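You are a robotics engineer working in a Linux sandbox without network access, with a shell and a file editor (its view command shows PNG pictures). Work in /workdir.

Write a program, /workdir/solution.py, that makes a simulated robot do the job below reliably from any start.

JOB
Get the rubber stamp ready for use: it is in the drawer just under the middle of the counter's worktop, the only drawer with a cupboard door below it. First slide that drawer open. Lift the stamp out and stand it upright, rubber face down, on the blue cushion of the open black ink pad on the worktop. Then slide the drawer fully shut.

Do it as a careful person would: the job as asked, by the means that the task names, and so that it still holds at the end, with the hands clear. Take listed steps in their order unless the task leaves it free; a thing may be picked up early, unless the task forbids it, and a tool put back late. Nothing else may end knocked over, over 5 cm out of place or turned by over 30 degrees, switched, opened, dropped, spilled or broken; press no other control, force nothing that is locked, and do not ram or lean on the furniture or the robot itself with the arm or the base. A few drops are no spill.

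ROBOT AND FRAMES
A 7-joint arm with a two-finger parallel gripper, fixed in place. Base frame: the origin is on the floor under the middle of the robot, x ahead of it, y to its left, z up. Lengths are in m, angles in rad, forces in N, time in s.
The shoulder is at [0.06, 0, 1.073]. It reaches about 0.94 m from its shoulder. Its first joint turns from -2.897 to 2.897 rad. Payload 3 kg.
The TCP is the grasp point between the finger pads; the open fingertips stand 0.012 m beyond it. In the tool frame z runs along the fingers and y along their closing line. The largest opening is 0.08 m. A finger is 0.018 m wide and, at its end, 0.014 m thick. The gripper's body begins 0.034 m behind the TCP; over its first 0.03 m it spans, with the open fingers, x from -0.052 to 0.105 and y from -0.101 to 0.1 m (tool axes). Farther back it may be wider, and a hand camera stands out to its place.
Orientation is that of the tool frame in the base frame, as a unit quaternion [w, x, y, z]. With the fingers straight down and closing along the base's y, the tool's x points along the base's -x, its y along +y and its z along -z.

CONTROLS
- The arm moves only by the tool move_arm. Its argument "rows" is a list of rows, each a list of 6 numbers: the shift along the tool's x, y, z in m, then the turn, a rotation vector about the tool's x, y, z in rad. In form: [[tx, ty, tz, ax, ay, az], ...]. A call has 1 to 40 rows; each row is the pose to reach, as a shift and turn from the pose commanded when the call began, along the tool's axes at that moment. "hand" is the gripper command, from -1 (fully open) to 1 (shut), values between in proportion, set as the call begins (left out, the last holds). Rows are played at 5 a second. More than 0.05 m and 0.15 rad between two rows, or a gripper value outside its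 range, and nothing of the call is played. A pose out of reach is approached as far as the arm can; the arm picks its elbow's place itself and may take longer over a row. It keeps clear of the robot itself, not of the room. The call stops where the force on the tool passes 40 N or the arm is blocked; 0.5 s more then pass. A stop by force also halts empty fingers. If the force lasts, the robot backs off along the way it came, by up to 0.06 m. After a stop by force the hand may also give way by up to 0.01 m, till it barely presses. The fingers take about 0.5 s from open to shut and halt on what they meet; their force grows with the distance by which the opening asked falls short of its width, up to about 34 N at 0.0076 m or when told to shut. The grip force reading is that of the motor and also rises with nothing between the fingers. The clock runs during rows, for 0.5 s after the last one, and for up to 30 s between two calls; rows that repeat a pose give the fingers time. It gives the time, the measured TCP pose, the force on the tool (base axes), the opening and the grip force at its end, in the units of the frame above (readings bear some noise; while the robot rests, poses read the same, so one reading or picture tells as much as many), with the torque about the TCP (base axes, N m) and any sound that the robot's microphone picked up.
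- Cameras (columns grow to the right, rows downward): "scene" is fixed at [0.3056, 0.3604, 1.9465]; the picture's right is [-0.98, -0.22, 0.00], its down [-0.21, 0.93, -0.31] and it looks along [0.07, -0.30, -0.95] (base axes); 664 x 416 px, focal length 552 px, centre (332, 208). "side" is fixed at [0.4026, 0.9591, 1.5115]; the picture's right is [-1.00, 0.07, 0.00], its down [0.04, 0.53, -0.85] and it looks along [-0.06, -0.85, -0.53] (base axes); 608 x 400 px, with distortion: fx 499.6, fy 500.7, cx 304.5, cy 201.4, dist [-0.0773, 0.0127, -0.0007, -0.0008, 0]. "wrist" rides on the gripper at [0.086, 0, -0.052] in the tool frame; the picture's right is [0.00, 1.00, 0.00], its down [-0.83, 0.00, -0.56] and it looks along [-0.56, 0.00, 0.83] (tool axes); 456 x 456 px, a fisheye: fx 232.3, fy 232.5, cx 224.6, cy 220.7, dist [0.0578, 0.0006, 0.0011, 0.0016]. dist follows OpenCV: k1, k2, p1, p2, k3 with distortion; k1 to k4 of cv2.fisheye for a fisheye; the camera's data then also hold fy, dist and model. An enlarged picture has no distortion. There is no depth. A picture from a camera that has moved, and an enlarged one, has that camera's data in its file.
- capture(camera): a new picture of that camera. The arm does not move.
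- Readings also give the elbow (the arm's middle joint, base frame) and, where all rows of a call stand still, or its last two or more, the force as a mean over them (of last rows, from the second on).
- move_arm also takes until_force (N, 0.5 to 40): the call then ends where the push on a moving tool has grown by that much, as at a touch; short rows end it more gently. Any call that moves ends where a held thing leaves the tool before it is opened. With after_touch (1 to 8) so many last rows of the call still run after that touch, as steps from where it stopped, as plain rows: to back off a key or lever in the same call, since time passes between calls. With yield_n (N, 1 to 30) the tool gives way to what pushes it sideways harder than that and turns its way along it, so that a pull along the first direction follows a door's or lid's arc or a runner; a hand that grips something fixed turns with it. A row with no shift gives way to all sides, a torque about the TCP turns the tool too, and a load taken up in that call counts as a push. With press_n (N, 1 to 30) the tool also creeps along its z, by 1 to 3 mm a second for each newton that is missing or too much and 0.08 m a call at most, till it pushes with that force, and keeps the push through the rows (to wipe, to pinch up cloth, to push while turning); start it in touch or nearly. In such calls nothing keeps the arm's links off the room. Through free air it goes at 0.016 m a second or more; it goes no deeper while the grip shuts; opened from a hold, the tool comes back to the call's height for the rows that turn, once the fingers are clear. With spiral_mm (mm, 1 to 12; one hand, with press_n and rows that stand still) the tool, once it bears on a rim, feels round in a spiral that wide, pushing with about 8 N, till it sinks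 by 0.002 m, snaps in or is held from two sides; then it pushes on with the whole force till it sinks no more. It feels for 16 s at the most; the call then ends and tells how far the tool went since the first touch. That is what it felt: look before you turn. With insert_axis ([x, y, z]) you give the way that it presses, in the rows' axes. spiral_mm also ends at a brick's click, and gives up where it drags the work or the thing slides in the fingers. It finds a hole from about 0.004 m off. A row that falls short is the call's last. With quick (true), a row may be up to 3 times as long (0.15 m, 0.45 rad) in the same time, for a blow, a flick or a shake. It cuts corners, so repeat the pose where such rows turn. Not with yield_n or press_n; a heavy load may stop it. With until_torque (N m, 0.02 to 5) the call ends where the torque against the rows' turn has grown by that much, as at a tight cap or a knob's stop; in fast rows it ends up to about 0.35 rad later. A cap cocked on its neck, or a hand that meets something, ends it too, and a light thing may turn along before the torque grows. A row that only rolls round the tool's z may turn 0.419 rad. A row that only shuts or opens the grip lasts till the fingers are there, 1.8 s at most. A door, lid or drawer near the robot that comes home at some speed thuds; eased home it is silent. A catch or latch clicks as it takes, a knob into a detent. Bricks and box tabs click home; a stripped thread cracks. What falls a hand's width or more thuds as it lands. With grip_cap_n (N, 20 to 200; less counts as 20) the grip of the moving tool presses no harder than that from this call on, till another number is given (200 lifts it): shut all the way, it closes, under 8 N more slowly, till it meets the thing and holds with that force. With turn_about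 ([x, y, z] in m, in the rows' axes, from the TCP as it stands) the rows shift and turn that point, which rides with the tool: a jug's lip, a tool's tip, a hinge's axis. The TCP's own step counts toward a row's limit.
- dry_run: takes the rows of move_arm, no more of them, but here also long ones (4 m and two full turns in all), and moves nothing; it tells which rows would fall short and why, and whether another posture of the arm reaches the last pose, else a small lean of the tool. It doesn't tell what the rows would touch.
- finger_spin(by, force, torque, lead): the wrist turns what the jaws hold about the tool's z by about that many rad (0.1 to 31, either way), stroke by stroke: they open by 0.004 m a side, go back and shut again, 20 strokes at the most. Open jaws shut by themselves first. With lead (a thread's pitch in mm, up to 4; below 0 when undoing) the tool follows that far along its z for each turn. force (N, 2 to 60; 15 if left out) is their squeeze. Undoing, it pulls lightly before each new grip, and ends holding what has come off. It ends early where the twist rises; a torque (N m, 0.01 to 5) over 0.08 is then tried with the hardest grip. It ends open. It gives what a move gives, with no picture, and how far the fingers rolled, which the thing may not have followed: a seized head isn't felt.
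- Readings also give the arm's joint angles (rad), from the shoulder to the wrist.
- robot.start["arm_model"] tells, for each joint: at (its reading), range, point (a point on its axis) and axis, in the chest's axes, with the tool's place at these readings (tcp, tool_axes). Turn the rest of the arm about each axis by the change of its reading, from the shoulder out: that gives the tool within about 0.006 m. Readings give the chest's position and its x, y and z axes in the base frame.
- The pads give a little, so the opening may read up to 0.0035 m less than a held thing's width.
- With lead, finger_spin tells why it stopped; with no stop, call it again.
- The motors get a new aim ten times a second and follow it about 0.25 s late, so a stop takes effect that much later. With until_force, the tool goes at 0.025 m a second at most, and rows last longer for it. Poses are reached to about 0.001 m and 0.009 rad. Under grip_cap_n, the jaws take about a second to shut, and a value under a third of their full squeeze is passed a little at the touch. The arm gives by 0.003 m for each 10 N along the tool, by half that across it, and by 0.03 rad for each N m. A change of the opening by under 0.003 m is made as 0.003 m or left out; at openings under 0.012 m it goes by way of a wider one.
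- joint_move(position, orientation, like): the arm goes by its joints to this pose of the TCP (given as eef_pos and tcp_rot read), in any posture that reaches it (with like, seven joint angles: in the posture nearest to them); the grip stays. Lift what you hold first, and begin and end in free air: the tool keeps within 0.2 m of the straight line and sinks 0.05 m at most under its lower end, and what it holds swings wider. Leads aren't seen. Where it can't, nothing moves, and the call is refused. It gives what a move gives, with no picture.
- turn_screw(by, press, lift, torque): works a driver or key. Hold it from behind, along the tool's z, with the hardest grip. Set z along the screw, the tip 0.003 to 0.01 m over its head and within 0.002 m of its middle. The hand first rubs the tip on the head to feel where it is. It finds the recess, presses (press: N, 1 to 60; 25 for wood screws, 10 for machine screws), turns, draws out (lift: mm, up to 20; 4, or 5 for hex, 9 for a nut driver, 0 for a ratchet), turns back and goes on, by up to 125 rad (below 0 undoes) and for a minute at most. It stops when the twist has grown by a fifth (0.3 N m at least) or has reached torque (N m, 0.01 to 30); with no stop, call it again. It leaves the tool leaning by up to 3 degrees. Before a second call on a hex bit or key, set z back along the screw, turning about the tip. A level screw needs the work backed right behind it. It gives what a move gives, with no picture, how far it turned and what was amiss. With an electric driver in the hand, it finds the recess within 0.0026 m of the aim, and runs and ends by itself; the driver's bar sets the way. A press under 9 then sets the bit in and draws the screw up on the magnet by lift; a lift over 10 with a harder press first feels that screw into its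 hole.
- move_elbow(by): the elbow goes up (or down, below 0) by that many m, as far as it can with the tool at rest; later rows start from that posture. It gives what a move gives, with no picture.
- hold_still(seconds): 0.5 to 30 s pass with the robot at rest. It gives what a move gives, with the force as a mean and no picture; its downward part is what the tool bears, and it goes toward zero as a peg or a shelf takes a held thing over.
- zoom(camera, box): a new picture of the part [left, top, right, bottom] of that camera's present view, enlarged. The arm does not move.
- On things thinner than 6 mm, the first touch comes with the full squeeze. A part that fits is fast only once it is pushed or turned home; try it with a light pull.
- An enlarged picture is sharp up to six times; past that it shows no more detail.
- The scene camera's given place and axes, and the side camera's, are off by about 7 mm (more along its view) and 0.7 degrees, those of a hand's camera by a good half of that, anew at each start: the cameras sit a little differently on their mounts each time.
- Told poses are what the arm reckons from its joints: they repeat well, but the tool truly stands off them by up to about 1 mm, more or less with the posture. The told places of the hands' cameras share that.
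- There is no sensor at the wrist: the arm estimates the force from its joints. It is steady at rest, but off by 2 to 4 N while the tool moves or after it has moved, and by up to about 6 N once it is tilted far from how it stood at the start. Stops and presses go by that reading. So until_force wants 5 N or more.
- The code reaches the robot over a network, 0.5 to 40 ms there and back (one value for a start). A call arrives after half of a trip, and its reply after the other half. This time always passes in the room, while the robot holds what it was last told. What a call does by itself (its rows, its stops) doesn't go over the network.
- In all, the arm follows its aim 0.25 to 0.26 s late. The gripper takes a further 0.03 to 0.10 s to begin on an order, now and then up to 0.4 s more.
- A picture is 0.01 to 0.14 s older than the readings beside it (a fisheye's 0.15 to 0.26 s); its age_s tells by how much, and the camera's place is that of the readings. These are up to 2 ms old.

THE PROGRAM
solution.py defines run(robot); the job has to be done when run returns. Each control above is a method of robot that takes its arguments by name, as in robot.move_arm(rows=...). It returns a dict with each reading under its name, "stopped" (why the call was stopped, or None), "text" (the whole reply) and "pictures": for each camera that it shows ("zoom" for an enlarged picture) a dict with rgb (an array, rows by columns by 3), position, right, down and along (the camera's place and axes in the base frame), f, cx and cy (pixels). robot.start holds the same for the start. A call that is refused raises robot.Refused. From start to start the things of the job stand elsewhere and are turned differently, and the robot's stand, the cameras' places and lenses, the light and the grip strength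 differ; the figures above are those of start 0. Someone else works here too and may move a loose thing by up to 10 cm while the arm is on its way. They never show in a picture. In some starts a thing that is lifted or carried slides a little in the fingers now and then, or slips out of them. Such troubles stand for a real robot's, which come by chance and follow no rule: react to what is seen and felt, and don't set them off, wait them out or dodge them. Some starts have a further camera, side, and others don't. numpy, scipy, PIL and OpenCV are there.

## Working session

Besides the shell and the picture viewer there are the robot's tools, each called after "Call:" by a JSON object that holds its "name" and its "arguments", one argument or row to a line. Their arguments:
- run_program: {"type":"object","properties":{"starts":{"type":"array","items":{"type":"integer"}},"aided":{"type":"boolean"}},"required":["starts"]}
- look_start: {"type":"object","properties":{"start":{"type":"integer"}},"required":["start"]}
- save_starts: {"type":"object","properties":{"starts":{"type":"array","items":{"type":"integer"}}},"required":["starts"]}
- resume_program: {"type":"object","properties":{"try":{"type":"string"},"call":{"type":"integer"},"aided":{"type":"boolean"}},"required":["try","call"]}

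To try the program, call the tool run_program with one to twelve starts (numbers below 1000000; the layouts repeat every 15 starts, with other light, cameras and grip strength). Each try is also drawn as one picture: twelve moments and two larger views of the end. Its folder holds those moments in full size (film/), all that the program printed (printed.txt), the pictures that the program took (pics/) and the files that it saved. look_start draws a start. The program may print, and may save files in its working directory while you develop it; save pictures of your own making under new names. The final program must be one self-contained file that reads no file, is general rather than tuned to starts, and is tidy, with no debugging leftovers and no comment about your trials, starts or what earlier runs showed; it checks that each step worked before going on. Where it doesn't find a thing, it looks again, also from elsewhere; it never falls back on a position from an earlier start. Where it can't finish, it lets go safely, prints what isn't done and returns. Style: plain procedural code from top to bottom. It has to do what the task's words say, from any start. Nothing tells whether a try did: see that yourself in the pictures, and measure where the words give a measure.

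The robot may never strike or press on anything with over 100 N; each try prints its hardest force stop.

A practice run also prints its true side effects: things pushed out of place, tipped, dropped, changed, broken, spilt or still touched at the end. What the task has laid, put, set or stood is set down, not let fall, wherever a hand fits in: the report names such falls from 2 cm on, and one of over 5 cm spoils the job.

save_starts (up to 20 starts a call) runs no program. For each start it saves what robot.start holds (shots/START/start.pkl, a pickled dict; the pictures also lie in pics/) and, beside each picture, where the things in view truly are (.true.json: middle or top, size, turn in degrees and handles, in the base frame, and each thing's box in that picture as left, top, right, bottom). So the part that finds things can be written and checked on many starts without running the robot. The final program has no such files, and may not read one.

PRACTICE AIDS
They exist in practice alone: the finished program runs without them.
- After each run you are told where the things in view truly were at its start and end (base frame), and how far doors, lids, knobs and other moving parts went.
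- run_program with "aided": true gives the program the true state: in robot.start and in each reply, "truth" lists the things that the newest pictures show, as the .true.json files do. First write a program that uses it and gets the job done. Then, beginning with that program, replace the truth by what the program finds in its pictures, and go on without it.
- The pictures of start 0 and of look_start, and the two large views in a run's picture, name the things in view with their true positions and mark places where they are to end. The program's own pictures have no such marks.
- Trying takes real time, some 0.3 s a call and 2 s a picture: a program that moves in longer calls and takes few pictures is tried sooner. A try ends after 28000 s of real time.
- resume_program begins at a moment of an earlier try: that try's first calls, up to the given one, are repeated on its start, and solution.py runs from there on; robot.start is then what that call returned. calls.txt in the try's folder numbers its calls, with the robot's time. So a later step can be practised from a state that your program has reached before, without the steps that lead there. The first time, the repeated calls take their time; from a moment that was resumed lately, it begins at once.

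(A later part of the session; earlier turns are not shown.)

```bash
cd /workdir && sed -n 1,420p solution.py
```

```text
"""Open the middle drawer, stand the rubber stamp on the ink pad's cushion, shut the drawer."""
from contextlib import suppress
from itertools import product
from types import SimpleNamespace

import cv2
import numpy as np
from scipy import ndimage
from scipy.optimize import least_squares
from scipy.spatial.transform import Rotation, Slerp
from scipy.special import expit

UP = np.array([0.0, 0.0, 1.0])

# The counter, in m. Its frame has the origin on the floor under the middle of the shut drawer's
# handle, which is flush with the worktop's edge; u points into the counter, v to the left, z up.
WORKTOP_Z = 0.910
HANDLE_Z = 0.796
FRONT_U = 0.040
PLINTH_Z = 0.155
DRAWER_FLOOR_Z = 0.759
DRAWER_HALF_WIDTH = 0.204
DRAWER_TRAVEL = 0.465

# The ink pad's cushion, and the stamp, whose frame is on its rubber face with x along the block.
CUSHION_Z = 0.924
CUSHION_SIZE = np.array([0.102, 0.064])
RUBBER_HALF = np.array([0.029, 0.014])
BLOCK_MIDDLE, BLOCK_HALF = 0.0085 * UP, np.array([0.030, 0.0138, 0.0075])
BLOCK_REACH = np.array([0.031, 0.016, 0.0085])
LABEL_MIDDLE, LABEL_HALF = np.array([0, 0.016, 0.0097]), np.array([0.024, 0.0005, 0.005])
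STEM_Z = np.linspace(0.02, 0.0597, 12)
STEM_RADII = np.interp(STEM_Z, [0.02, 0.034, 0.05, 0.0597], [0.0084, 0.0066, 0.0116, 0.0155])
KNOB, STAMP_MIDDLE = 0.061 * UP, 0.034 * UP

THINGS_Z = 1.005
CARRY_Z = 1.012
CLEAR_Z = 1.07
MIDDLE_U = -0.16
REGRIP_AT = 0.15
STAND = np.array([[-0.2, -0.13, 0.68], [0.160, 0.214, 0.74]])


class Setback(Exception):
    """A step didn't work out."""


# ---------------------------------------------------------------- geometry

def unit(a):
    return a / np.linalg.norm(a, axis=-1, keepdims=True)


def turn(vector):
    return Rotation.from_rotvec(vector).as_matrix()


def turn_between(first, second):
    """Rotation vector, in base axes, that takes the first orientation to the second."""
    return Rotation.from_matrix(second @ np.swapaxes(first, -1, -2)).as_rotvec()


def apart(first, second):
    """Distance and angle between two poses."""
    return np.linalg.norm(first[0] - second[0], axis=-1), np.linalg.norm(turn_between(first[1], second[1]), axis=-1)


def shifted(pose, shift):
    return pose[0] + shift, pose[1]


def stack(poses):
    """Arrays of the places and of the orientations in a list of poses."""
    return tuple(map(np.array, zip(*poses)))


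def fill_in(corners, count=None, step=0.03):
    """Poses evenly spread along the way through corner poses: so many, or else a step apart at the most."""
    places, rots = stack(corners)
    shifts, twists = apart((places[:-1], rots[:-1]), (places[1:], rots[1:]))
    marks = np.r_[0, np.cumsum(np.maximum(shifts / step, twists / 0.1) + 1e-6)]
    at = np.linspace(0, marks[-1], (count or int(marks[-1]) + 1) + 1)[1:]
    places = np.column_stack([np.interp(at, marks, axis) for axis in places.T])
    return list(zip(places, Slerp(marks, Rotation.from_matrix(rots))(at).as_matrix()))


def pointing(azimuth, tilt=0.0):
    """Fingers down, camera looking toward the azimuth, fingers then tilted toward it."""
    return turn(azimuth * UP) @ turn([0.0, np.pi - tilt, 0.0])


def to_base(job, u, v, z):
    return job.origin + job.axes @ [u, v, z]


def to_counter(job, points):
    return (points - job.origin) @ job.axes


def heading(direction):
    return np.arctan2(direction[..., 1], direction[..., 0])


# ---------------------------------------------------------------- arm model and clearance

def forward(job, q):
    """Tool places, tool axes, joint points and joint axes for rows of joint angles."""
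    model = job.robot.start["arm_model"]
    chest = np.array(job.robot.start["chest position"])
    rot, shift = np.tile(np.eye(3), (len(q), 1, 1)), np.zeros((len(q), 3))
    points, axes = [], []
    for i, (point, axis) in enumerate(zip(chest + model["point"], np.array(model["axis"]))):
        points.append(rot @ point + shift)
        axes.append(rot @ axis)
        rot = rot @ turn((q[:, i:i + 1] - model["at"][i]) * axis)
        shift = points[-1] - rot @ point
    tool = rot @ np.transpose(model["tool_axes"])
    return rot @ (chest + model["tcp"]) + shift, tool, np.stack(points, 1), np.stack(axes, 1)


def inverse(job, q, place, rot, steps, centring=0.0):
    """Joint angles near q that reach the poses, and which of them do."""
    low, high = np.transpose(job.robot.start["arm_model"]["range"])
    for step in range(steps):
        at, tool, points, axes = forward(job, q)
        error = np.hstack([place - at, 0.3 * turn_between(tool, rot)])
        jac_t = np.concatenate([np.cross(axes, at[:, None] - points), 0.3 * axes], 2)
        jac = jac_t.transpose(0, 2, 1)
        pull = -((2 * q - high - low) / (high - low)) ** 3 * centring * (step < steps - 4)
        wanted = error[:, :, None] - jac @ pull[:, :, None]
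        change = pull + (jac_t @ np.linalg.solve(jac @ jac_t + 1e-4 * np.eye(6), wanted))[:, :, 0]
        change /= np.maximum(1, np.abs(change).max(1, keepdims=True) / 0.4)
        q = np.clip(q + change, low, high)
    return q, np.linalg.norm(error, axis=1) < 0.002


def hand_outline():
    """Points on the edges of the gripper's body, cameras and open fingers, in the tool frame."""
    body = product([-0.019, 0.019], np.linspace(-0.101, 0.101, 15), [-0.034, -0.058, -0.083, -0.108])
    sensor = product([-0.052], [-0.017, 0, 0.017], [-0.045, -0.063, -0.082])
    camera = [(x, y, z) for x, z in [(0.074, -0.06), (0.096, -0.048), (0.109, -0.07), (0.09, -0.084)]
              for y in (-0.015, 0.015)]
    boss = product([-0.025, 0.025], [-0.09, -0.065], [-0.13, -0.15])
    fingers = [(0, side * y, z) for side in (-1, 1) for y, z in [(0.044, -0.008), (0.056, -0.025)]]
    return np.array([*body, *sensor, *camera, *boss, *fingers])


def box_distance(points, boxes):
    boxes = np.array(boxes, float)
    outside = [np.maximum(np.maximum(low - points, points - high), 0) for low, high in boxes]
    return np.sqrt(np.min([np.einsum("...i,...i", d, d) for d in outside], 0))


def furniture(opening, things_z=CUSHION_Z):
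    """Boxes, in the counter's frame, of the worktop with things up to a height, the cabinet and the drawer."""
    front, side = FRONT_U - opening, DRAWER_HALF_WIDTH
    return [
        [(0, -2, 0.87), (1, 2, WORKTOP_Z)],
        [(0.03, -2, 0.87), (1, 2, things_z)],
        [(0, -2, 0), (1, -0.38, 0.87)], [(0, 0.38, 0), (1, 2, 0.87)],
        [(FRONT_U, -2, 0), (1, -side, 0.87)], [(FRONT_U, side, 0), (1, 2, 0.87)],
        [(FRONT_U, -side, 0), (1, side, 0.72)],
        [(front, -side, 0.72), (1, side, DRAWER_FLOOR_Z)],
        [(front, -side - 0.016, 0.72), (1, -side, 0.845)],
        [(front, side, 0.72), (1, side + 0.016, 0.845)],
        [(front, -0.238, 0.72), (front + 0.027, 0.238, 0.868)]]


def clearance(job, q, boxes):
    """Least distance of the hand and arm from boxes of the furniture and from the robot's own stand."""
    at, tool, points, axes = forward(job, q)
    elbow, wrist, along, across = points[:, 3], points[:, 4], axes[:, 4], axes[:, 5]
    balls = [(at - back * tool[:, :, 2], 0.046) for back in (0.13, 0.17, 0.21, 0.25)]
    balls += [(wrist + side * across, 0.057) for side in (0.0, 0.04, 0.08)]
    balls += [(wrist + 0.085 * across - back * along, 0.045) for back in (0.07, 0.14)]
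    balls += [(wrist - 0.21 * along, 0.068), (wrist - 0.28 * along, 0.068), (elbow, 0.11)]
    hand = at[:, None] + hand_outline() @ tool.transpose(0, 2, 1)
    parts = np.concatenate([np.stack([centre for centre, _ in balls], 1), hand], 1)
    radii = np.r_[[radius for _, radius in balls], np.zeros(hand.shape[1])]
    own = [STAND, [(-0.19, 0.145, 0.7), (-0.14, 0.195, 2.0)]]
    room = np.minimum(box_distance(to_counter(job, parts), boxes), box_distance(parts, own))
    trunk = box_distance(parts, [[(0.02, 0, 0.74), (0.06, 0, 1.07)]]) - 0.1
    return (np.minimum(room, trunk) - radii).min(1)


def follow(job, q, places, rots, openings):
    """The merit of each way (poses along axis 1) when it is begun in the posture q.

    The merit runs from 0 (cannot be done) to 1 (ample room in the joints and around the arm)."""
    low, high = np.transpose(job.robot.start["arm_model"]["range"])
    q, merit = q.copy(), np.ones(len(q))
    for k, opening in enumerate(np.broadcast_to(openings, places.shape[1])):
        live = np.flatnonzero(merit > 0)
        if len(live) == 0:
            break
        new, reached = inverse(job, q[live], places[live, k], rots[live, k], 5)
        slack = np.minimum(new - low, high - new).min(1)
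        merits = [merit[live], reached & (np.abs(new - q[live]).max(1) < 0.5),
                  (slack - 0.08) / 0.3, (new[:, 3] - 0.6) / 0.4,
                  (clearance(job, new, furniture(opening)) - 0.003) / 0.025]
        q[live], merit[live] = new, np.min(merits, 0).clip(0)
    return merit


def rate_ways(job, ways, openings):
    """For each of some lists of poses, the best posture to begin it in, and its merit."""
    places, rots = stack(map(stack, ways))
    wrists = [(0, 1.0, 0.5), (0, 1.0, -2.2), (-1.6, 1.3, 1.0), (-1.6, 1.3, -2.0), (1.6, 1.3, -0.8)]
    way = np.repeat(np.arange(len(places)), len(wrists))
    q = np.zeros((len(way), 7)) + [0, 0.4, 0, 2.0, 0, 0, 0]
    q[:, 0] = heading(places[way, 0] - job.shoulder)
    q[:, 4:] = np.tile(wrists, (len(places), 1))
    q, reached = inverse(job, q, places[way, 0], rots[way, 0], 30, centring=0.15)
    merit, live = np.zeros(len(q)), reached & (q[:, 1] > -1.0)
    merit[live] = follow(job, q[live], places[way[live]], rots[way[live]], openings)
    ease = np.abs(q[:, 2]) + np.abs(q[:, 4])
    best = (merit * (1 - 0.02 * ease)).reshape(len(places), -1).argmax(1)
    best += np.arange(len(places)) * len(wrists)
    return q[best], merit[best]


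# ---------------------------------------------------------------- moving

def measured_pose(job):
    w, x, y, z = job.reading["tcp_rot"]
    return np.array(job.reading["eef_pos"]), Rotation.from_quat([x, y, z, w]).as_matrix()


def note(job, reply, aim=None):
    """Keep the newest readings and the pose that the next rows are counted from."""
    job.reading = reply
    job.clicked = job.clicked or "click" in reply["text"]
    job.pose = measured_pose(job)
    arrived = aim is not None and not reply["stopped"] and np.linalg.norm(job.pose[0] - aim[0]) < 0.006
    if arrived and np.linalg.norm(job.pose[0] - aim[0]) < 0.002:
        job.pose = aim
    return arrived


def as_rows(job, places, rots):
    place, rot = job.pose
    return np.hstack([(places - place) @ rot, Rotation.from_matrix(rot.T @ rots).as_rotvec()]).tolist()


def go(job, *corners, step=0.03, **options):
    """Move the tool through corner poses without a halt; tells whether it arrived."""
    way = fill_in([job.pose, *corners], step=step)
    for i in range(0, len(way), 40):
        part = way[i:i + 40]
        reply = job.robot.move_arm(rows=as_rows(job, *stack(part)), **options)
        if not note(job, reply, part[-1]):
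            return False
    return True


def reach(job, *corners, step=0.03):
    """Move the tool through corner poses, making up a small shortfall at the end."""
    if go(job, *corners, step=step):
        return
    if job.reading["stopped"] or apart(job.pose, corners[-1])[0] > 0.03 or not go(job, corners[-1], step=step):
        raise Setback(job.reading["stopped"] or "the arm fell short of a pose")


def set_jaws(job, gap, **options):
    """Drive the jaws to that opening (0 grips) and give the opening that they come to."""
    reply = job.robot.move_arm(rows=[[0.0] * 6] * 3, hand=max(1 - gap / 0.04, -1.0), **options)
    note(job, reply, job.pose)
    return reply["finger_gap"]


def route_to(job, posture):
    """Joint angles on the roomiest way to a posture, straight or over a raised one; None if there is none."""
    now = np.array(job.reading["joint angles"])
    route, best = None, -1
    for part, lean, unfold in [(0.5, 0, 0), *product((0.2, 0.5, 0.8), (0.15, 0.35, 0), (0, 0.25, 0.5))]:
        via = now + part * (posture - now) - [0, lean, 0, unfold, 0, 0, 0]
        path = np.vstack([np.linspace(now, via, 13)[1:], np.linspace(via, posture, 13)[1:]])
        rooms = [clearance(job, path[1:-2], furniture(job.opening, z)).min() for z in (CUSHION_Z, THINGS_Z)]
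        merit = np.minimum(rooms, 0.04).sum() - 0.01 * (lean + unfold)
        if rooms[0] > 0.002 and merit > best:
            route, best = path, merit
    return route


def swing_to(job, posture):
    """Take the empty hand to a posture by the joints."""
    route = route_to(job, posture)
    if route is None:
        raise Setback("there is no clear way for the arm")
    far = np.abs(posture - job.reading["joint angles"]).max() > 1.0
    for q in route[5::6] if far else route[11::12]:
        place, rot, _, _ = forward(job, q[None])
        x, y, z, w = Rotation.from_matrix(rot[0]).as_quat()
        reply = job.robot.joint_move(position=place[0].tolist(), orientation=[w, x, y, z], like=q.tolist())
        note(job, reply)
        if reply["stopped"]:
            raise Setback(reply["stopped"])


def view_from(job, poses):
    """Take the empty hand to the first of these poses that it reaches with room to spare, if any."""
    postures, merits = rate_ways(job, [[pose] for pose in poses], job.opening)
    for posture in postures[merits > 0.3]:
        if route_to(job, posture) is not None:
            with suppress(job.robot.Refused):
                swing_to(job, posture)
                return True
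    return False


# ---------------------------------------------------------------- pictures

def project(picture, points):
    """Columns and rows of points in a picture; those that it cannot show come out negative."""
    x, y, z = np.moveaxis((points - picture["position"]) @ picture["axes"], -1, 0)
    k = picture.get("dist", np.zeros(5))
    if picture.get("model") == "fisheye":
        radius = np.hypot(x, y) + 1e-9
        angle = np.arctan2(radius, z)
        scale, shown = angle * np.polyval([*k[3::-1], 1], angle ** 2) / radius, angle < 1.0
    else:
        shown = np.hypot(x, y) < 1.5 * z
        z = np.where(shown, z, 1)
        scale = np.polyval([k[4], k[1], k[0], 1], (x * x + y * y) / z ** 2) / z
    columns = picture["cx"] + picture["f"] * x * scale
    rows = picture["cy"] + picture.get("fy", picture["f"]) * y * scale
    return np.where(shown, columns, -9).astype(np.float32), np.where(shown, rows, -9).astype(np.float32)


def pixel_rays(picture):
    """The direction, in base axes, in which each pixel looks."""
    lens = np.array([[picture["f"], 0, picture["cx"]], [0, picture.get("fy", picture["f"]), picture["cy"]], [0, 0, 1]])
    undistort = cv2.fisheye.undistortPoints if picture.get("model") == "fisheye" else cv2.undistortPoints
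    pixels = np.indices(picture["rgb"].shape[:2], float)[::-1].reshape(2, -1).T.copy()
    flat = undistort(pixels[:, None], lens, np.array(picture.get("dist", np.zeros(5)), float))[:, 0]
    return unit(np.column_stack([flat, np.ones(len(flat))]) @ picture["axes"].T).reshape(picture["rgb"].shape)


def sample(picture, image, points):
    """Values of an image at an array of points in the room; NaN where the picture doesn't show them."""
    pixels = project(picture, points.reshape(len(points), -1, 3))
    return cv2.remap(image, *pixels, cv2.INTER_LINEAR, borderValue=np.nan).reshape(points.shape[:-1])


def grid(origin, first, second, first_steps, second_steps):
    return origin + first_steps[:, None, None] * first + second_steps[None, :, None] * second


def prepare(job, picture, on_hand):
    """The picture with its rays, and with the logarithm of its colours wherever the hand isn't in the way."""
    picture = dict(picture, axes=np.column_stack([picture["right"], picture["down"], picture["along"]]))
    picture["rays"] = pixel_rays(picture)
    picture["log"] = np.log(picture["rgb"].astype(np.float32) + 6)
    if on_hand:
        place, rot = measured_pose(job)
        picture["position"] = picture["position"] + rot @ job.camera_shift
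        eye, rays = (picture["position"] - place) @ rot, picture["rays"] @ rot
        _, y, z = np.moveaxis(eye + rays * (0.009 - eye[0]) / np.minimum(rays[..., :1], -1e-3), -1, 0)
        outward = np.abs(y) - job.reading["finger_gap"] / 2
        fingers = (z < 0.013) & (outward > -0.12 * np.abs(y)) & (outward < 0.016 + np.maximum(-z, 0))
        picture["log"][fingers | (z < -0.028) | (picture["rays"] @ picture["along"] < np.cos(1.0))] = np.nan
    return picture


def look(job, camera="wrist"):
    return prepare(job, job.robot.capture(camera=camera)["pictures"][camera], camera == "wrist")


def tint(picture, weights):
    """A contrast between the colours, counted from what is usual in the picture."""
    contrast = picture["log"] @ np.float32(weights)
    return contrast - np.nanmedian(contrast)


def brightness(picture):
    return picture["log"].mean(2)


def yellowness(picture):
    return picture["log"] @ np.float32([0.4, 0.6, -1])


def calibrate_wrist(job, picture):
    """Find how far the wrist camera sits off its given place, from the outline of the black pads."""
    corners = np.array([(9, 3, 10), (9, 8, 10), (9, 8, -4.3), (-9, 8, -4.3), (-9, 3, -4.3)]) / 1000
    corners[:, 1] += job.reading["finger_gap"] / 2
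    edge = np.concatenate([np.linspace(a, b, 14)[2:-2] for a, b in zip(corners, corners[1:])])
    outward = 0.0008 * np.repeat([(0, 0, 1), (0, 1, 0), (0, 1, 0), (-1, 0, 0)], 10, 0)
    sides = [np.vstack([side, side * [1, -1, 1]]) for side in (edge + outward, edge - outward)]
    place, rot = measured_pose(job)
    picture = prepare(job, picture, False)
    light = cv2.GaussianBlur(brightness(picture), (0, 0), 0.8)
    shift = np.zeros(3)
    for step, count in (0.001, 14), (0.00025, 4):
        shifts = shift + step * np.array(list(product(range(-count, count + 1), repeat=3)))
        outside, inside = (sample(picture, light, place + (side - shifts[:, None]) @ rot.T) for side in sides)
        fits = np.tanh((outside - inside) / 0.6).mean(1)
        shift = shifts[fits.argmax()]
    if fits.max() > 0.6:
        job.camera_shift = shift


# ---------------------------------------------------------------- finding the counter

def strongest_edge(pictures, headings, distances, count):
    """Heading and distance of the worktop's edge that best fit so many of the counter's long level lines."""
    width = max(1.2, 0.003 / (distances[1] - distances[0]))
    along = np.arange(-1.0, 1.0, 0.01)
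    votes = np.zeros((len(headings), len(distances)))
    for picture in pictures:
        bright, yellow = (cv2.GaussianBlur(image, (3, 3), 0) for image in (brightness(picture), yellowness(picture)))
        lines = [(0, WORKTOP_Z, bright / 0.1), (0, 0.87, -yellow / 0.04), (FRONT_U, PLINTH_Z, yellow / 0.16)]
        for (u, z, image), (i, angle) in product(lines[:count], enumerate(headings)):
            inward, left, _ = turn(angle * UP).T
            strip = sample(picture, image, grid(u * inward + z * UP, inward, left, distances, along))
            rise = 2.5 * width * ndimage.gaussian_filter1d(strip, width, axis=0, order=1, truncate=2.5)
            votes[i] += np.nansum(np.tanh(rise), 1)
    i, j = np.unravel_index(votes.argmax(), votes.shape)
    return headings[i], distances[j]
```

```bash
cd /workdir && sed -n 420,780p solution.py
```

```text
def place_counter(job, pictures, near):
    """Set the counter's frame on the worktop's edge, abreast of a point; the last picture has the last word."""
    angle, distance = strongest_edge(pictures, np.radians(np.arange(-180, 180, 1.5)), np.arange(0.2, 1.0, 0.008), 3)
    angle, distance = strongest_edge(pictures[-1:], angle + np.radians(np.arange(-2.5, 2.5, 0.1)),
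                                     distance + np.arange(-0.03, 0.03, 0.001), 2)
    job.axes = turn(angle * UP)
    job.origin = job.axes @ [distance, near @ job.axes[:, 1], 0]


def see_handle(job, picture):
    """Where along the counter a top drawer's handle has no other drawer's below it, or None."""
    rgb = cv2.GaussianBlur(picture["rgb"], (0, 0), 0.7)
    standing_out = np.log(rgb + np.float32(6)) - np.log(cv2.medianBlur(rgb, 21) + np.float32(6))
    chrome = np.abs(standing_out.mean(2)) + 3 * np.abs(standing_out @ np.float32([0.4, 0.6, -1]))
    chrome = np.tanh(cv2.dilate(chrome, np.ones((3, 3))) / 0.4) + 0 * brightness(picture)
    bar = [(0.006 + 0.125 * abs(v), v, 0) for v in np.linspace(-0.075, 0.075, 15)]
    posts = [(u, v, 0) for u in np.linspace(0.016, 0.04, 4) for v in (-0.081, 0.081)]
    beyond = [(u, side * v, 0) for u, v, side in product((0.012, 0.03), np.linspace(0.105, 0.15, 4), (-1, 1))]
    vs, zs = np.arange(-0.9, 0.9, 0.003), np.r_[HANDLE_Z, np.arange(0.48, 0.7, 0.006)]
    middles = grid(job.origin, job.axes[:, 1], UP, vs, zs)[:, :, None]
    bar, posts, beyond = (sample(picture, chrome, middles + part @ job.axes.T).mean(2)
                          for part in map(np.array, (bar, posts, beyond)))
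    handles = (bar + posts) / 2 - beyond
    merit = np.nan_to_num(handles[:, 0] - ndimage.maximum_filter1d(np.nan_to_num(handles[:, 1:]).max(1), 15))
    merit = ndimage.gaussian_filter1d(merit, 2)
    return vs[merit.argmax()] if merit.max() > 0.17 else None


def measure_edge(job, pictures):
    """A steep look from close by tells the distance of the worktop's edge best."""
    stances = product((0, 0.1, -0.1, 0.2, -0.2), (0, 0.4, -0.4))
    if view_from(job, [(to_base(job, -0.01, v, 1.04), job.axes @ pointing(yaw)) for v, yaw in stances]):
        place_counter(job, [*pictures, look(job)], job.origin)


def find_drawer(job):
    """Look at the counter's front from place to place, till the handle is seen twice at one spot."""
    pictures = [prepare(job, picture, camera == "wrist") for camera, picture in job.robot.start["pictures"].items()]
    place_counter(job, pictures, job.pose[0])
    sidesteps, seen = [0.25, -0.5, 0.75, -1.0, 0.5, 0.0], False
    while sidesteps:
        stances = [(u, v + side * shift, tilt) for shift, side, (u, v, tilt) in product(
            (0, 0.1, 0.2, 0.3), (1, -1), [(-0.25, 0, 0.65), (-0.18, 0, 0.55)])]
        view_from(job, [(to_base(job, u, v, 1.07), job.axes @ pointing(0, tilt)) for u, v, tilt in stances])
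        pictures.append(look(job))
        place_counter(job, pictures, job.origin)
        v = see_handle(job, pictures[-1])
        confirmed = seen and v is not None and abs(v) < 0.02
        sidestep = sidesteps.pop(0) if seen or v is None else 0.0
        job.origin = to_base(job, 0, sidestep if v is None else v, 0)
        if confirmed:
            return measure_edge(job, pictures)
        seen = v is not None
    raise Setback("the drawer's handle is nowhere to be seen")


# ---------------------------------------------------------------- finding the cushion and the stamp

def match_rectangle(evidence, step, yaws):
    """Best cell, yaw and merit for a cushion in a map of +1 (blue), -1 (not blue) and 0 (hidden)."""
    reach = np.arange(-int(0.074 / step), int(0.074 / step) + 1) * step
    cells, best = grid(0, *np.eye(3)[:2], reach, reach), (None, 0, -1)
    for yaw in yaws:
        outside = (np.abs(cells @ turn(yaw * UP))[..., :2] - CUSHION_SIZE / 2).max(2)
        inside, rim = np.clip(0.5 - outside / step, 0, 1), np.clip(0.5 - (outside - 0.009) / step, 0, 1)
        kernel = (2 * inside - rim) / rim.sum()
        agreeing = cv2.filter2D(evidence, -1, kernel, borderType=cv2.BORDER_CONSTANT)
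        known = cv2.filter2D(np.abs(evidence), -1, np.abs(kernel), borderType=cv2.BORDER_CONSTANT)
        blue = cv2.filter2D(evidence.clip(0), -1, inside / inside.sum(), borderType=cv2.BORDER_CONSTANT)
        merit = (agreeing + 0.1) / (known + 0.1) * np.minimum(blue / 0.25, 1) + 0.02 * blue
        if merit.max() > best[2]:
            best = np.unravel_index(merit.argmax(), merit.shape), yaw, merit.max()
    return best


def see_cushion(job, picture):
    """The middle and yaw of a blue rectangle of the cushion's size on the worktop, or None."""
    evidence = np.clip((tint(picture, [-1, 0, 1]) - 0.3) / 0.08, -1, 1)
    covered = cv2.dilate(np.uint8(wood(picture) > 0.5), np.ones((5, 5)))
    for outline in cv2.findContours(covered, cv2.RETR_EXTERNAL, cv2.CHAIN_APPROX_SIMPLE)[0]:
        cv2.fillConvexPoly(covered, cv2.convexHull(outline), 1)
    evidence[(covered > 0) & (evidence < 0)] = 0
    middle, yaw = to_base(job, 0.3, -0.1, CUSHION_Z), 0.0
    for step, half_u, half_v, turns in (0.004, 0.36, 0.9, range(-90, 90, 6)), (0.001, 0.085, 0.085, range(-6, 7)):
        points = grid(middle, *job.axes.T[:2], np.arange(-half_u, half_u, step), np.arange(-half_v, half_v, step))
        cell, yaw, merit = match_rectangle(np.nan_to_num(sample(picture, evidence, points)), step, yaw + np.radians(turns))
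        middle = points[cell]
    return (middle, yaw + heading(job.axes[:, 0])) if merit > 0.82 else None


def wood(picture):
    """How surely each pixel has the orange-brown of the stamp, from 0 to 1."""
    return np.clip((tint(picture, [1, -0.7, -0.3]) - 0.1) / 0.12, 0, 1)


def expected_wood(picture, view, stamp, blur):
    """How much wood each ray of a view would show with the stamp at this pose.

    Rubber that faces down is too dark to show, and the near side of the block may bear the white label."""
    eye, rays = (picture["position"] - stamp[0]) @ stamp[1], view.rays @ stamp[1]
    balls = np.outer(STEM_Z, UP) - eye
    stem = (np.sqrt(np.abs((balls ** 2).sum(1) - (rays @ balls.T) ** 2)) - STEM_RADII).min(1)
    normals = unit(np.cross(rays[:, None], np.eye(3)) + 1e-9)
    unseen = 0.002 * abs(stamp[1][2, 2]) * UP
    boxes = (BLOCK_MIDDLE + unseen, BLOCK_HALF - unseen), (LABEL_MIDDLE * [1, np.sign(eye[1]), 1], LABEL_HALF)
    block, label = ((np.abs(normals @ (middle - eye)) - np.abs(normals) @ half).max(1) for middle, half in boxes)
    cover = expit(-np.minimum(stem, block) / blur)
    label = cover * expit(-label / blur)
    return cover - label * np.clip(label @ (cover - view.wood) / (label @ label + 1e-6), 0, 1)


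def rays_around(job, picture, middle):
    """Rays that pass near a point unhindered, how much wood each shows, and their spacing there."""
    distance = np.linalg.norm(middle - picture["position"])
    stride = max(int(0.002 * picture["f"] / distance), 1)
    rays, shown = picture["rays"][::stride, ::stride], wood(picture)[::stride, ::stride]
    near = np.linalg.norm(rays - unit(middle - picture["position"]), axis=2) < 0.065 / distance
    rays, shown = rays[near], shown[near]
    on_the_way = picture["position"] + rays[:, None] * np.linspace(0, distance, 40)[:, None]
    blocked = box_distance(to_counter(job, on_the_way), furniture(job.opening)) < 0.002
    free = ~(blocked & (on_the_way[..., 2] > middle[2] + 0.02)).any(1) & np.isfinite(shown)
    return SimpleNamespace(rays=rays[free], wood=shown[free], spacing=stride * distance / picture["f"])


def fit_stamp(picture, view, guess, slack):
    """The pose near the guess that best covers the wood in view, and the share that overlaps.

    slack tells by how much the knob may be off along x, y, z, and the stamp turned about them."""
    def pose(change):
        rot = turn(change[3:] * slack[3:]) @ guess[1]
        return guess[0] + guess[1] @ KNOB + change[:3] * slack[:3] - rot @ KNOB, rot

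    def misfit(change, blur):
        return np.r_[(expected_wood(picture, view, pose(change), blur) - view.wood) * view.spacing / 0.003, change]

    change = np.zeros(6)
    for blur in 0.002, 0.3 * view.spacing:
        change = least_squares(misfit, change, args=(blur,), ftol=1e-3, max_nfev=20).x
    cover = expected_wood(picture, view, pose(change), blur)
    either = max(np.maximum(cover, view.wood).sum(), 0.0009 / view.spacing ** 2)
    return pose(change), np.minimum(cover, view.wood).sum() / either


def resting(rot, middle, level):
    """The pose of the stamp, turned like this, that rests on a level under the given middle."""
    lowest = min(rot[2] @ BLOCK_MIDDLE - np.abs(rot[2]) @ BLOCK_REACH, rot[2] @ KNOB - STEM_RADII[-1])
    return np.r_[(middle - rot @ STAMP_MIDDLE)[:2], level - lowest], rot


def may_rest_at(job, point, level):
    u, v, _ = to_counter(job, point)
    if level < WORKTOP_Z:
        return FRONT_U + 0.027 < u + job.opening < 0.5 and abs(v) < DRAWER_HALF_WIDTH
    return job.stamp_near is not None and u > 0 and np.linalg.norm((point - job.stamp_near)[:2]) < 0.3


def wholly_in_view(picture, view, stamp):
    """Whether the knob and both ends of the block lie among the unhindered rays."""
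    parts = np.array([KNOB, BLOCK_MIDDLE + [0.027, 0, 0], BLOCK_MIDDLE - [0.027, 0, 0]])
    offsets = stamp[0] + parts @ stamp[1].T - picture["position"]
    return (np.linalg.norm(np.cross(view.rays[:, None], offsets), axis=2).min(0) < 0.004).all()


def slack_on(level):
    """How uncertain a resting stamp's pose is: on the worktop it may rest on flat things."""
    rise, lean = (0.0003, 0.005) if level < WORKTOP_Z else (0.02, 0.05)
    return np.array([0.02, 0.02, rise, lean, lean, 1])


def see_stamp(job, picture):
    """The pose of the stamp, standing or lying, in the drawer or near where it was let go; or None."""
    wooden = np.uint8(wood(picture) > 0.5)
    blobs = ndimage.label(cv2.dilate(wooden, np.ones((11, 11))))[0] * wooden
    sizes = np.bincount(blobs.ravel())
    postures = [np.eye(3), turn([np.pi / 2, 0, 0]), turn([0, np.radians(109), 0])]
    eye, found, best = picture["position"], None, 0.7
    for blob, level in product(np.argsort(-sizes[1:])[:12] + 1, (DRAWER_FLOOR_Z, WORKTOP_Z)):
        ray = unit(picture["rays"][blobs == blob].mean(0))
        steepness = max(-ray[2], 0.05)
        distance = (eye[2] - level - 0.025) / steepness
        middle, area = eye + distance * ray, sizes[blob] * (distance / picture["f"]) ** 2
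        if not (may_rest_at(job, middle, level) and 0.0006 < area < 0.008 and distance / steepness < 0.75):
            continue
        view = rays_around(job, picture, middle)
        for posture in postures:
            height = (resting(posture, middle, level)[0] + posture @ STAMP_MIDDLE)[2]
            guesses = [resting(turn(yaw * UP) @ posture, eye + ray * (eye[2] - height) / steepness, level)
                       for yaw in np.radians(range(0, 360, 15))]
            guess = min(guesses, key=lambda g: np.abs(expected_wood(picture, view, g, 0.002) - view.wood).sum())
            pose, overlap = fit_stamp(picture, view, guess, slack_on(level))
            if overlap > best:
                found, best = pose if wholly_in_view(picture, view, pose) else None, overlap
    return found


def see_again(job, picture, stamp, slack):
    """The pose of the stamp if the picture shows it about where it was taken to be, else None."""
    view = rays_around(job, picture, stamp[0] + stamp[1] @ STAMP_MIDDLE)
    pose, overlap = fit_stamp(picture, view, stamp, slack)
    return pose if overlap > 0.7 else None


# ---------------------------------------------------------------- planning the stamp's moves

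def upright(stamp):
    return stamp[1][2, 2] > 0.95


def way_down(job, place, rot):
    """Corner poses for the empty hand from a clear height down to a pose, keeping off the worktop's edge."""
    near = place - 0.04 * rot[:, 2]
    u, v, z = to_counter(job, near)
    if place[2] < WORKTOP_Z:
        u = min(u, -0.09)
    return [(to_base(job, u, v, max(z, CLEAR_Z)), rot), (near, rot), (place, rot)]


def way_across(job, start, end, care, inset):
    """Corner poses of a carry that stays over the drawer, or by an inset inside the worktop's edge.

    With care, from 0 to 1, it keeps to the drawer's middle, and low where it doesn't leave the drawer."""
    ends = to_counter(job, np.array([start[0], end[0]]))
    in_drawer = ends[:, 0] < 0.03 * (ends[:, 2] < WORKTOP_Z)
    height = CARRY_Z - 0.15 * care * in_drawer.all()
    halves = []
    for (u, v, z), inside, other_v in zip(ends, in_drawer, ends[::-1, 1]):
        if inside:
            u, v = min(u + care * (MIDDLE_U - u), -0.09), v * (1 - care)
        half = [(u, v, z), (u, v, max(z, height))]
        if inside and not in_drawer.all():
            side = np.clip(other_v, -DRAWER_HALF_WIDTH, DRAWER_HALF_WIDTH)
            half += [(0.02, side * (0.6 - 0.4 * care), height), (inset, side, height)]
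        elif not inside and abs(other_v - v) > 0.1:
            half += [(max(u, inset), v, height)]
        halves.append(half)
    places = job.origin + np.array(halves[0] + halves[1][::-1]) @ job.axes.T
    lengths = np.r_[0, 0, np.cumsum(np.linalg.norm(np.diff(places[1:-1], axis=0), axis=1) + 1e-6)]
    parts = np.r_[lengths / lengths[-1], 1]
    return [*zip(places, turn(np.outer(parts, turn_between(start[1], end[1]))) @ start[1]), end]


def grip_pose(stamp, grasp):
    return stamp[0] + stamp[1] @ grasp.place, stamp[1] @ grasp.rot


def grasp_between(stamp, tool, width, cost=0.0):
    """A grasp is the tool's pose in the stamp's frame, with the width between the fingers."""
    return SimpleNamespace(place=(tool[0] - stamp[0]) @ stamp[1], rot=stamp[1].T @ tool[1], width=width, cost=cost)


def fits_hand(grasp):
    """Whether the stamp stays clear of the gripper's body and of the fingers' sides."""
    block = BLOCK_MIDDLE + BLOCK_REACH * list(product(np.linspace(-1, 1, 9), (-1, 0, 1), (-1, 1)))
    knob = KNOB + STEM_RADII[-1] * unit(np.array(list(product((-1, 0, 1), repeat=3))) + 1e-9)
    x, y, z = ((np.vstack([block, knob]) - grasp.place) @ grasp.rot).T
    body = z < np.interp(x, [-0.03, -0.026, 0.026, 0.03], [-0.04, -0.029, -0.029, -0.052])
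    fingers = (np.abs(x) < 0.011) & (np.abs(np.abs(y) - grasp.width / 2 - 0.015) < 0.011) & (z < 0.013)
    return not (body | fingers).any()


def grasps_on(job, stamp):
    """Grasps on the knob and, if the stamp lies, on its neck and its block."""
    place, rot = stamp
    knob = place + rot @ KNOB
    if upright(stamp):
        holds = [(knob, job.axes @ turn(yaw * UP)[:, 1], 0.03, 0) for yaw in np.radians(range(0, 180, 15))]
        tilts = 0, 20, 35, 45, 52, -20, -35, -50, -65
    else:
        across = unit(np.cross(rot[:, 2], UP))
        ends = [place + rot @ (BLOCK_MIDDLE + [x, 0, 0]) + 0.004 * UP for x in (-0.022, 0.022)]
        holds = [(knob, across, 0.03, 0), (place + rot @ STAMP_MIDDLE + 0.001 * UP, across, 0.015, 0.3)]
        holds += [(knob, turn(yaw * UP) @ across, 0.03, 0.4) for yaw in (-0.4, 0.4)]
        ends = [end for end in ends if end[2] > knob[2]]
        holds += [(end, rot[:, 2], 0.017, 0.2) for end in ends]
        holds += [(np.mean(ends, 0), across, 2 * BLOCK_REACH @ np.abs(across @ rot), 0.5)] if ends else []
        tilts = 0, 15, 25, 33, -20, -38, -45, -52
    for (point, closing, width, cost), side, tilt in product(holds, (1, -1), tilts):
        down = unit(closing * closing[2] - UP)
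        tool = np.column_stack([np.cross(side * closing, down), side * closing, down]) @ turn([0, -np.radians(tilt), 0])
        yield grasp_between(stamp, (point + 0.002 * (UP - tool[:, 2]), tool), width, cost)


def awkwardness(tool):
    """A hand that points down, or leans with its camera low, sees best what it holds."""
    return 0.3 * np.arccos(-tool[2, 2].clip(-1, 1)) + 0.1 * (tool[2, 0] > 0.1)


def failures_like(job, tool):
    """How often a grip at about this pose has come to nothing."""
    return sum(shift < 0.012 and twist < 0.3 for shift, twist in (apart(tool, grip) for grip in job.failed_grips))


def plan_move(job, stamp, targets):
    """The best way to take the stamp to one of the target poses with a single grasp, or None."""
    grasps = list(filter(fits_hand, grasps_on(job, stamp)))
    descents = [way_down(job, *grip_pose(stamp, grasp)) for grasp in grasps]
    descents = [[top, *fill_in([top, near], 4), pick] for top, near, pick in descents]
    options = []
    for i, target in product(np.flatnonzero(rate_ways(job, descents, job.opening)[1]), targets):
        (*_, near, pick), put = descents[i], grip_pose(target, grasps[i])
        fingers_foul = upright(target) and grasps[i].place[2] < 0.025
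        if put[1][2, 2] < -0.2 and abs(put[1][2, 1]) < 0.4 and not fingers_foul:
            across = fill_in([near, *way_across(job, near, shifted(put, 0.022 * UP), 0, 0.06)], 18)
            cost = grasps[i].cost + awkwardness(put[1]) + 0.05 * apart(near, put)[1] + 0.3 * failures_like(job, pick)
            options.append((grasps[i], target, cost, [*descents[i], near, *across, put]))
    if not options:
        return None
    grasps, ends, costs, ways = zip(*options)
    postures, merits = rate_ways(job, ways, job.opening)
    best = np.argmax(np.where(merits > 0, merits - costs, -9))
    if merits[best] == 0:
        return None
    return SimpleNamespace(stamp=stamp, grasp=grasps[best], target=ends[best], posture=postures[best],
                           worth=merits[best] - costs[best])


def cushion_targets(cushion):
    place, yaw = cushion
    return [(place, turn((yaw + half) * UP)) for half in (0, np.pi)]


def drawer_targets(job, rot, step):
    """The stamp at rest in the open part of the drawer, turned from rot by steps of so many degrees."""
    middle = to_base(job, MIDDLE_U, 0, 0)
    return [resting(turn(yaw * UP) @ rot, middle, DRAWER_FLOOR_Z) for yaw in np.radians(range(0, 360, step))]


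def next_move(job, stamp, cushion):
    """Straight to the cushion where that is easy; else to a better stand in the drawer first."""
    direct = plan_move(job, stamp, cushion_targets(cushion))
    at_rest = upright(stamp) and np.linalg.norm(stamp[0] - to_base(job, MIDDLE_U, 0, DRAWER_FLOOR_Z)) < 0.05
    if direct and (direct.worth > 0.4 or at_rest or stamp[0][2] > WORKTOP_Z - 0.01):
        return direct
    if at_rest:
        raise Setback("the cushion is out of reach")
    stands = drawer_targets(job, np.eye(3), 60 if upright(stamp) else 15)
    move = plan_move(job, stamp, stands) or direct
    if not upright(stamp) and (move is None or move.worth < -0.1):
        easy = [pose for pose in drawer_targets(job, stamp[1], 45)
                if (later := plan_move(job, pose, stands)) and later.worth > (move.worth + 0.1 if move else -9)]
        move = plan_move(job, stamp, easy) or move
    if move is None:
        raise Setback("the stamp is out of reach")
    return move


# ---------------------------------------------------------------- the drawer

def handle_pose(job, opening, yaw):
    """Level hand with one finger over the bar and one under it; a yawed hand grips off centre."""
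    off = -0.05 * yaw if abs(yaw) > 0.4 else 0.0
    rot = job.axes @ turn(yaw * UP) @ turn([np.copysign(np.pi / 2, yaw), 0, 0]) @ pointing(0, np.pi / 2)
    return to_base(job, 0.125 * abs(off) - opening, off, HANDLE_Z), rot


def way_off_handle(job, opening, yaw):
    """Corner poses that draw the open fingers off the bar and lift the hand over the drawer's front."""
    place, rot = handle_pose(job, opening, yaw)
    back = place - rot[:, 2] * (0.1 if opening < 0.1 else 0.03 + 0.025 * abs(yaw))
```

```bash
cd /workdir && sed -n 780,1101p solution.py
```

```text
    back = place - rot[:, 2] * (0.1 if opening < 0.1 else 0.03 + 0.025 * abs(yaw))
    return [(back, rot), (back + 0.19 * UP, rot)]


def widest_opening(job):
    """How far the drawer comes out before it nears its end stop or the robot's stand."""
    rim = np.array([(x, y, 0) for x in np.linspace(*STAND[:, 0], 40) for y in np.linspace(*STAND[:, 1], 40)])
    u, v, _ = to_counter(job, rim).T
    return min(DRAWER_TRAVEL, FRONT_U - 0.008 - u[np.abs(v) < 0.26].max(initial=-9))


def plan_pull(job):
    """The hand's yaw under the worktop and further out, the opening, and the posture to begin in."""
    side = np.copysign(1, to_counter(job, job.shoulder)[1])
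    pairs = [(side * a, side * b) for a, b in product((0.01, 0.17, 0.35), (0.01, 0.17, 0.35, 0.6, 0.85, 1.05))]
    for opening in widest_opening(job) - np.arange(0, 0.2, 0.015):
        ways = []
        for first, second in pairs:
            holds = (0, first), (REGRIP_AT, first), (REGRIP_AT, second), (opening, second)
            corners = [way_off_handle(job, 0, first)[0], *(handle_pose(job, *hold) for hold in holds),
                       *way_off_handle(job, opening, second)]
            legs = zip(corners, corners[1:], [2, 3, 4, 6, 1, 4])
            ways.append(corners[:1] + [pose for *leg, count in legs for pose in fill_in(leg, count)])
        openings = np.interp(range(21), [2, 5, 9, 15], [0, REGRIP_AT, REGRIP_AT, opening])
        postures, merits = rate_ways(job, ways, openings)
        costs = [0.25 * (first != second) + 0.1 * abs(second) for first, second in pairs]
        best = np.argmax(np.where(merits > 0.15, merits - costs, -9))
        if merits[best] > 0.15:
            return pairs[best], opening, postures[best]
    raise Setback("the drawer's handle is out of reach")


def take_handle(job, yaw):
    """Slide the open fingers over the bar and shut them; if they miss it, feel for it further in."""
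    for _ in range(5):
        set_jaws(job, 0.045)
        if not go(job, handle_pose(job, job.opening, yaw), step=0.01, until_force=12):
            raise Setback("the hand met something at the handle")
        if 0.007 < set_jaws(job, 0, yield_n=6) < 0.016:
            return
        if job.opening < -0.01:
            break
        job.opening -= 0.015
    raise Setback("the fingers missed the handle")


def slide_drawer(job, opening):
    """Slide the held drawer, easing it into and out of motion so that nothing in it topples."""
    start, first = job.pose[0], job.opening
    count = min(int(abs(opening - first) / 0.013) + 6, 40)
    parts = (1 - np.cos(np.pi * np.arange(1, count + 1) / count)) / 2
    places = start + np.outer(parts * (first - opening), job.axes[:, 0])
    reply = job.robot.move_arm(rows=as_rows(job, places, np.array([job.pose[1]] * count)), yield_n=8)
    note(job, reply)
    job.opening = first - (job.pose[0] - start) @ job.axes[:, 0]


def bring_drawer_to(job, opening, yaw):
    """Take the handle and slide the drawer, with a new grip if the handle gets away."""
    for _ in range(3):
        take_handle(job, yaw)
        slide_drawer(job, opening)
        if job.reading["finger_gap"] > 0.007 and abs(job.opening - opening) < 0.02:
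            return
    raise Setback("the drawer doesn't follow the hand")


def leave_handle(job, yaw):
    set_jaws(job, 0.045)
    for pose in way_off_handle(job, job.opening, yaw):
        reach(job, pose)


def open_drawer(job):
    job.yaws, opening, posture = plan_pull(job)
    first, second = job.yaws
    swing_to(job, posture)
    if second != first:
        bring_drawer_to(job, REGRIP_AT, first)
    bring_drawer_to(job, opening, second)
    leave_handle(job, second)
    job.handle_posture = np.array(job.reading["joint angles"])


def press_home(job, force):
    """Push the held drawer in till it bears with that force; tells whether it is shut."""
    start = job.pose[0]
    go(job, shifted(job.pose, (max(job.opening, 0) + 0.01) * job.axes[:, 0]), step=0.0015, until_force=force)
    job.opening -= (job.pose[0] - start) @ job.axes[:, 0]
    return job.clicked or job.opening < 0.0005


def shut_drawer(job):
    first, second = job.yaws
    job.clicked = False
    set_jaws(job, 0.045)
    swing_to(job, job.handle_posture)
    reach(job, *way_off_handle(job, job.opening, second)[::-1])
    if second != first:
        bring_drawer_to(job, REGRIP_AT, second)
    bring_drawer_to(job, 0.015, first)
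    if not (press_home(job, 12) or press_home(job, 25) or job.opening < 0.004):
        raise Setback("the drawer doesn't go fully home")
    leave_handle(job, first)


# ---------------------------------------------------------------- moving the stamp

def search(job, see, spots):
    """Look for a thing with the cameras as they are, then from over one spot of the counter after another."""
    for spot in [None, *spots]:
        if spot is not None:
            u, v = spot
            stances = product((0, 0.1, 0.2), (0, 0.7, -0.7, 1.5, -1.5))
            if not view_from(job, [(to_base(job, u - back, v, 1.1), job.axes @ pointing(yaw, 0.1 + back))
                                   for back, yaw in stances]):
                continue
        found = see()
        if found:
            return found
    return None


def spot_cushion(job):
    """The cushion as the wrist camera sees it, or failing that, one of the fixed cameras."""
    for camera in ["wrist", *(name for name in job.robot.start["pictures"] if name != "wrist")]:
        cushion = see_cushion(job, look(job, camera))
        if cushion:
            return cushion
    return None


def find_stamp(job):
    spots = [(-0.2, 0), (-0.28, 0), (-0.12, 0.1), (-0.12, -0.1)]
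    if job.stamp_near is not None:
        spots.insert(0, to_counter(job, job.stamp_near)[:2])
    stamp = search(job, lambda: see_stamp(job, look(job)), spots)
    if stamp is None:
        raise Setback("the stamp is nowhere to be seen")
    return stamp


def find_cushion(job):
    cushion = search(job, lambda: spot_cushion(job), [(0.15, -0.3), (0.15, 0), (0.15, -0.55), (0.15, 0.3)])
    if cushion is None:
        raise Setback("the ink pad is nowhere to be seen")
    return cushion


def like(stamp, other):
    """The stamp's pose or its twin, half a turn about its stem, whichever is nearer to the other."""
    twins = [(stamp[0], stamp[1] @ turn(half * UP)) for half in (0, np.pi)]
    return min(twins, key=lambda twin: apart(twin, other)[1])


def hover_over_stamp(job, move):
    """Take the open hand to where the move begins, and give the stamp's pose as seen from there."""
    set_jaws(job, move.grasp.width + (0.03 if upright(move.stamp) else 0.02))
    swing_to(job, move.posture)
    return like(see_stamp(job, look(job)) or move.stamp, move.stamp)


def way_to_stamp(job, stamp, move):
    """Corner poses down to the planned grasp, on the stamp as it is seen now."""
    shift, twist = apart(stamp, move.stamp)
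    if shift > 0.03 or twist > 0.4:
        raise Setback("the stamp has moved")
    place, rot = grip_pose(stamp, move.grasp)
    return way_down(job, place, grip_pose(move.stamp, move.grasp)[1] if upright(stamp) else rot)


def pick_up(job, stamp, move):
    """Grasp the stamp as planned, after a last look from close by, and lift it a little."""
    grasp = move.grasp
    top, near, pick = way_to_stamp(job, stamp, move)
    reach(job, top, near)
    stamp = see_again(job, look(job), stamp, slack_on(pick[0][2]))
    if stamp is None:
        raise Setback("the stamp isn't under the hand")
    _, near, pick = way_to_stamp(job, stamp, move)
    reach(job, near)
    if not go(job, pick, step=0.005, until_force=8):
        raise Setback("the hand met something on its way to the stamp")
    if abs(set_jaws(job, 0) - grasp.width) > 0.006:
        raise Setback("the fingers missed the stamp")
    job.grasp = grasp_between(stamp, job.pose, grasp.width)
    reach(job, near, step=0.015)


def holding(job):
    return job.grasp is not None and job.reading["finger_gap"] > job.grasp.width / 2


def check_grasp(job, picture):
    """See how the stamp sits in the fingers now."""
    rot = job.pose[1] @ job.grasp.rot.T
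    slack = np.array([0.003, 0.003, 0.003, 0.08, 0.08, 0.15])
    stamp = see_again(job, picture, (job.pose[0] - rot @ job.grasp.place, rot), slack)
    if stamp:
        job.grasp = grasp_between(stamp, job.pose, job.grasp.width)


def carry(job, targets):
    """Carry the held stamp to just over the target that the arm reaches best, and give that target."""
    options, ways = [], []
    for target, care, inset in product(targets, (1, 0.5, 0), (0.16, 0.11, 0.06)):
        put = grip_pose(target, job.grasp)
        corners = way_across(job, job.pose, shifted(put, 0.022 * UP), care, inset)
        options.append((target, corners, 0.3 * care + 2 * inset - 0.03 * apart(job.pose, put)[1]))
        ways.append(stack([*fill_in([job.pose, *corners], 30), put]))
    merits = follow(job, np.tile(job.reading["joint angles"], (len(ways), 1)), *stack(ways), job.opening)
    best = np.argmax(np.where(merits > 0, merits.clip(0, 0.5) + [worth for _, _, worth in options], -9))
    if merits[best] == 0:
        raise Setback("there is no way to the place for the stamp")
    target, corners, _ = options[best]
    reach(job, *corners, step=0.02)
    return target


def hover_over_cushion(job, target):
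    """Bring the held stamp over the cushion, wherever that is by now, and give its pose there."""
    for _ in range(4):
        target = carry(job, [target, (target[0], turn(np.pi * UP) @ target[1])])
        picture = look(job)
        check_grasp(job, picture)
        cushion = see_cushion(job, picture)
        if cushion is None:
            reach(job, shifted(job.pose, 0.08 * UP))
        seen = cushion or spot_cushion(job)
        if seen is None:
            break
        target = like(cushion_targets(seen)[0], target)
        shift, twist = apart(grip_pose(target, job.grasp), job.pose)
        if cushion and shift < 0.04 and twist < 0.35:
            return target
    raise Setback("the cushion isn't under the stamp")


def set_down(job, target):
    """Lower the held stamp till it bears on its support, let it go and draw back."""
    put = grip_pose(target, job.grasp)
    reach(job, shifted(put, 0.012 * UP), step=0.005)
    go(job, shifted(put, -0.008 * UP), step=0.001, until_force=6)
    if not holding(job):
        raise Setback("the stamp slipped out")
    let_go(job)


def let_go(job):
    """Open the fingers and take the hand up clear of the things."""
    set_jaws(job, job.grasp.width + 0.02 if job.grasp else job.reading["finger_gap"] + 0.01)
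    if job.grasp:
        job.stamp_near, job.grasp = job.pose[0], None
    if job.pose[0][2] < CLEAR_Z:
        for pose in way_down(job, *job.pose)[1::-1]:
            go(job, pose, step=0.02)


def free_hand(job):
    """After a setback: set down what is still held, in the drawer if that can be done, and let go."""
    if holding(job):
        try:
            return set_down(job, carry(job, drawer_targets(job, job.pose[1] @ job.grasp.rot.T, 45)))
        except Setback as setback:
            print(f"Letting go here: {setback}")
    if holding(job):
        go(job, shifted(job.pose, (DRAWER_FLOOR_Z + 0.018 - job.pose[0][2]) * UP), step=0.003, until_force=6)
    let_go(job)


def stands_on(stamp, cushion):
    """Whether the stamp is upright with the whole of its rubber face on the cushion."""
    corners = [stamp[0] + stamp[1] @ [x, y, 0] for x, y in np.array(list(product((-1, 1), repeat=2))) * RUBBER_HALF]
    over = np.abs((corners - cushion[0]) @ turn(cushion[1] * UP))
    return upright(stamp) and (over < [*(CUSHION_SIZE / 2 - 0.006), 0.016]).all()


def stamp_to_cushion(job):
    """Move the stamp, grasp by grasp, till it is seen to stand on the cushion."""
    for _ in range(25):
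        stamp = find_stamp(job)
        job.stamp_near = stamp[0]
        cushion = find_cushion(job)
        if stands_on(stamp, cushion):
            return
        move = next_move(job, stamp, cushion)
        try:
            stamp = hover_over_stamp(job, move)
            if stands_on(stamp, cushion):
                return
            pick_up(job, stamp, move)
            if move.target[0][2] > WORKTOP_Z:
                target = hover_over_cushion(job, move.target)
            else:
                target = carry(job, [move.target])
                check_grasp(job, look(job))
            set_down(job, target)
        except (Setback, job.robot.Refused) as setback:
            print(f"Trying again: {setback}")
            job.failed_grips.append(grip_pose(move.stamp, move.grasp))
            free_hand(job)
    raise Setback("the stamp keeps going astray")


# ---------------------------------------------------------------- the job

def run(robot):
    job = SimpleNamespace(robot=robot, camera_shift=np.zeros(3), opening=0.0, clicked=False,
                          grasp=None, stamp_near=None, failed_grips=[])
    job.shoulder = np.array(robot.start["chest position"]) + robot.start["arm_model"]["point"][0]
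    note(job, robot.start)
    calibrate_wrist(job, robot.start["pictures"]["wrist"])
    steps = [("find the drawer", find_drawer), ("open the drawer", open_drawer),
             ("stand the stamp on the cushion", stamp_to_cushion), ("shut the drawer", shut_drawer)]
    for i, (_, step) in enumerate(steps):
        try:
            step(job)
        except (Setback, robot.Refused) as setback:
            print(f"Stopped: {setback}. Not done: {', '.join(name for name, _ in steps[i:])}.")
            free_hand(job)
            return
    print("The stamp stands on the cushion and the drawer is shut.")
```

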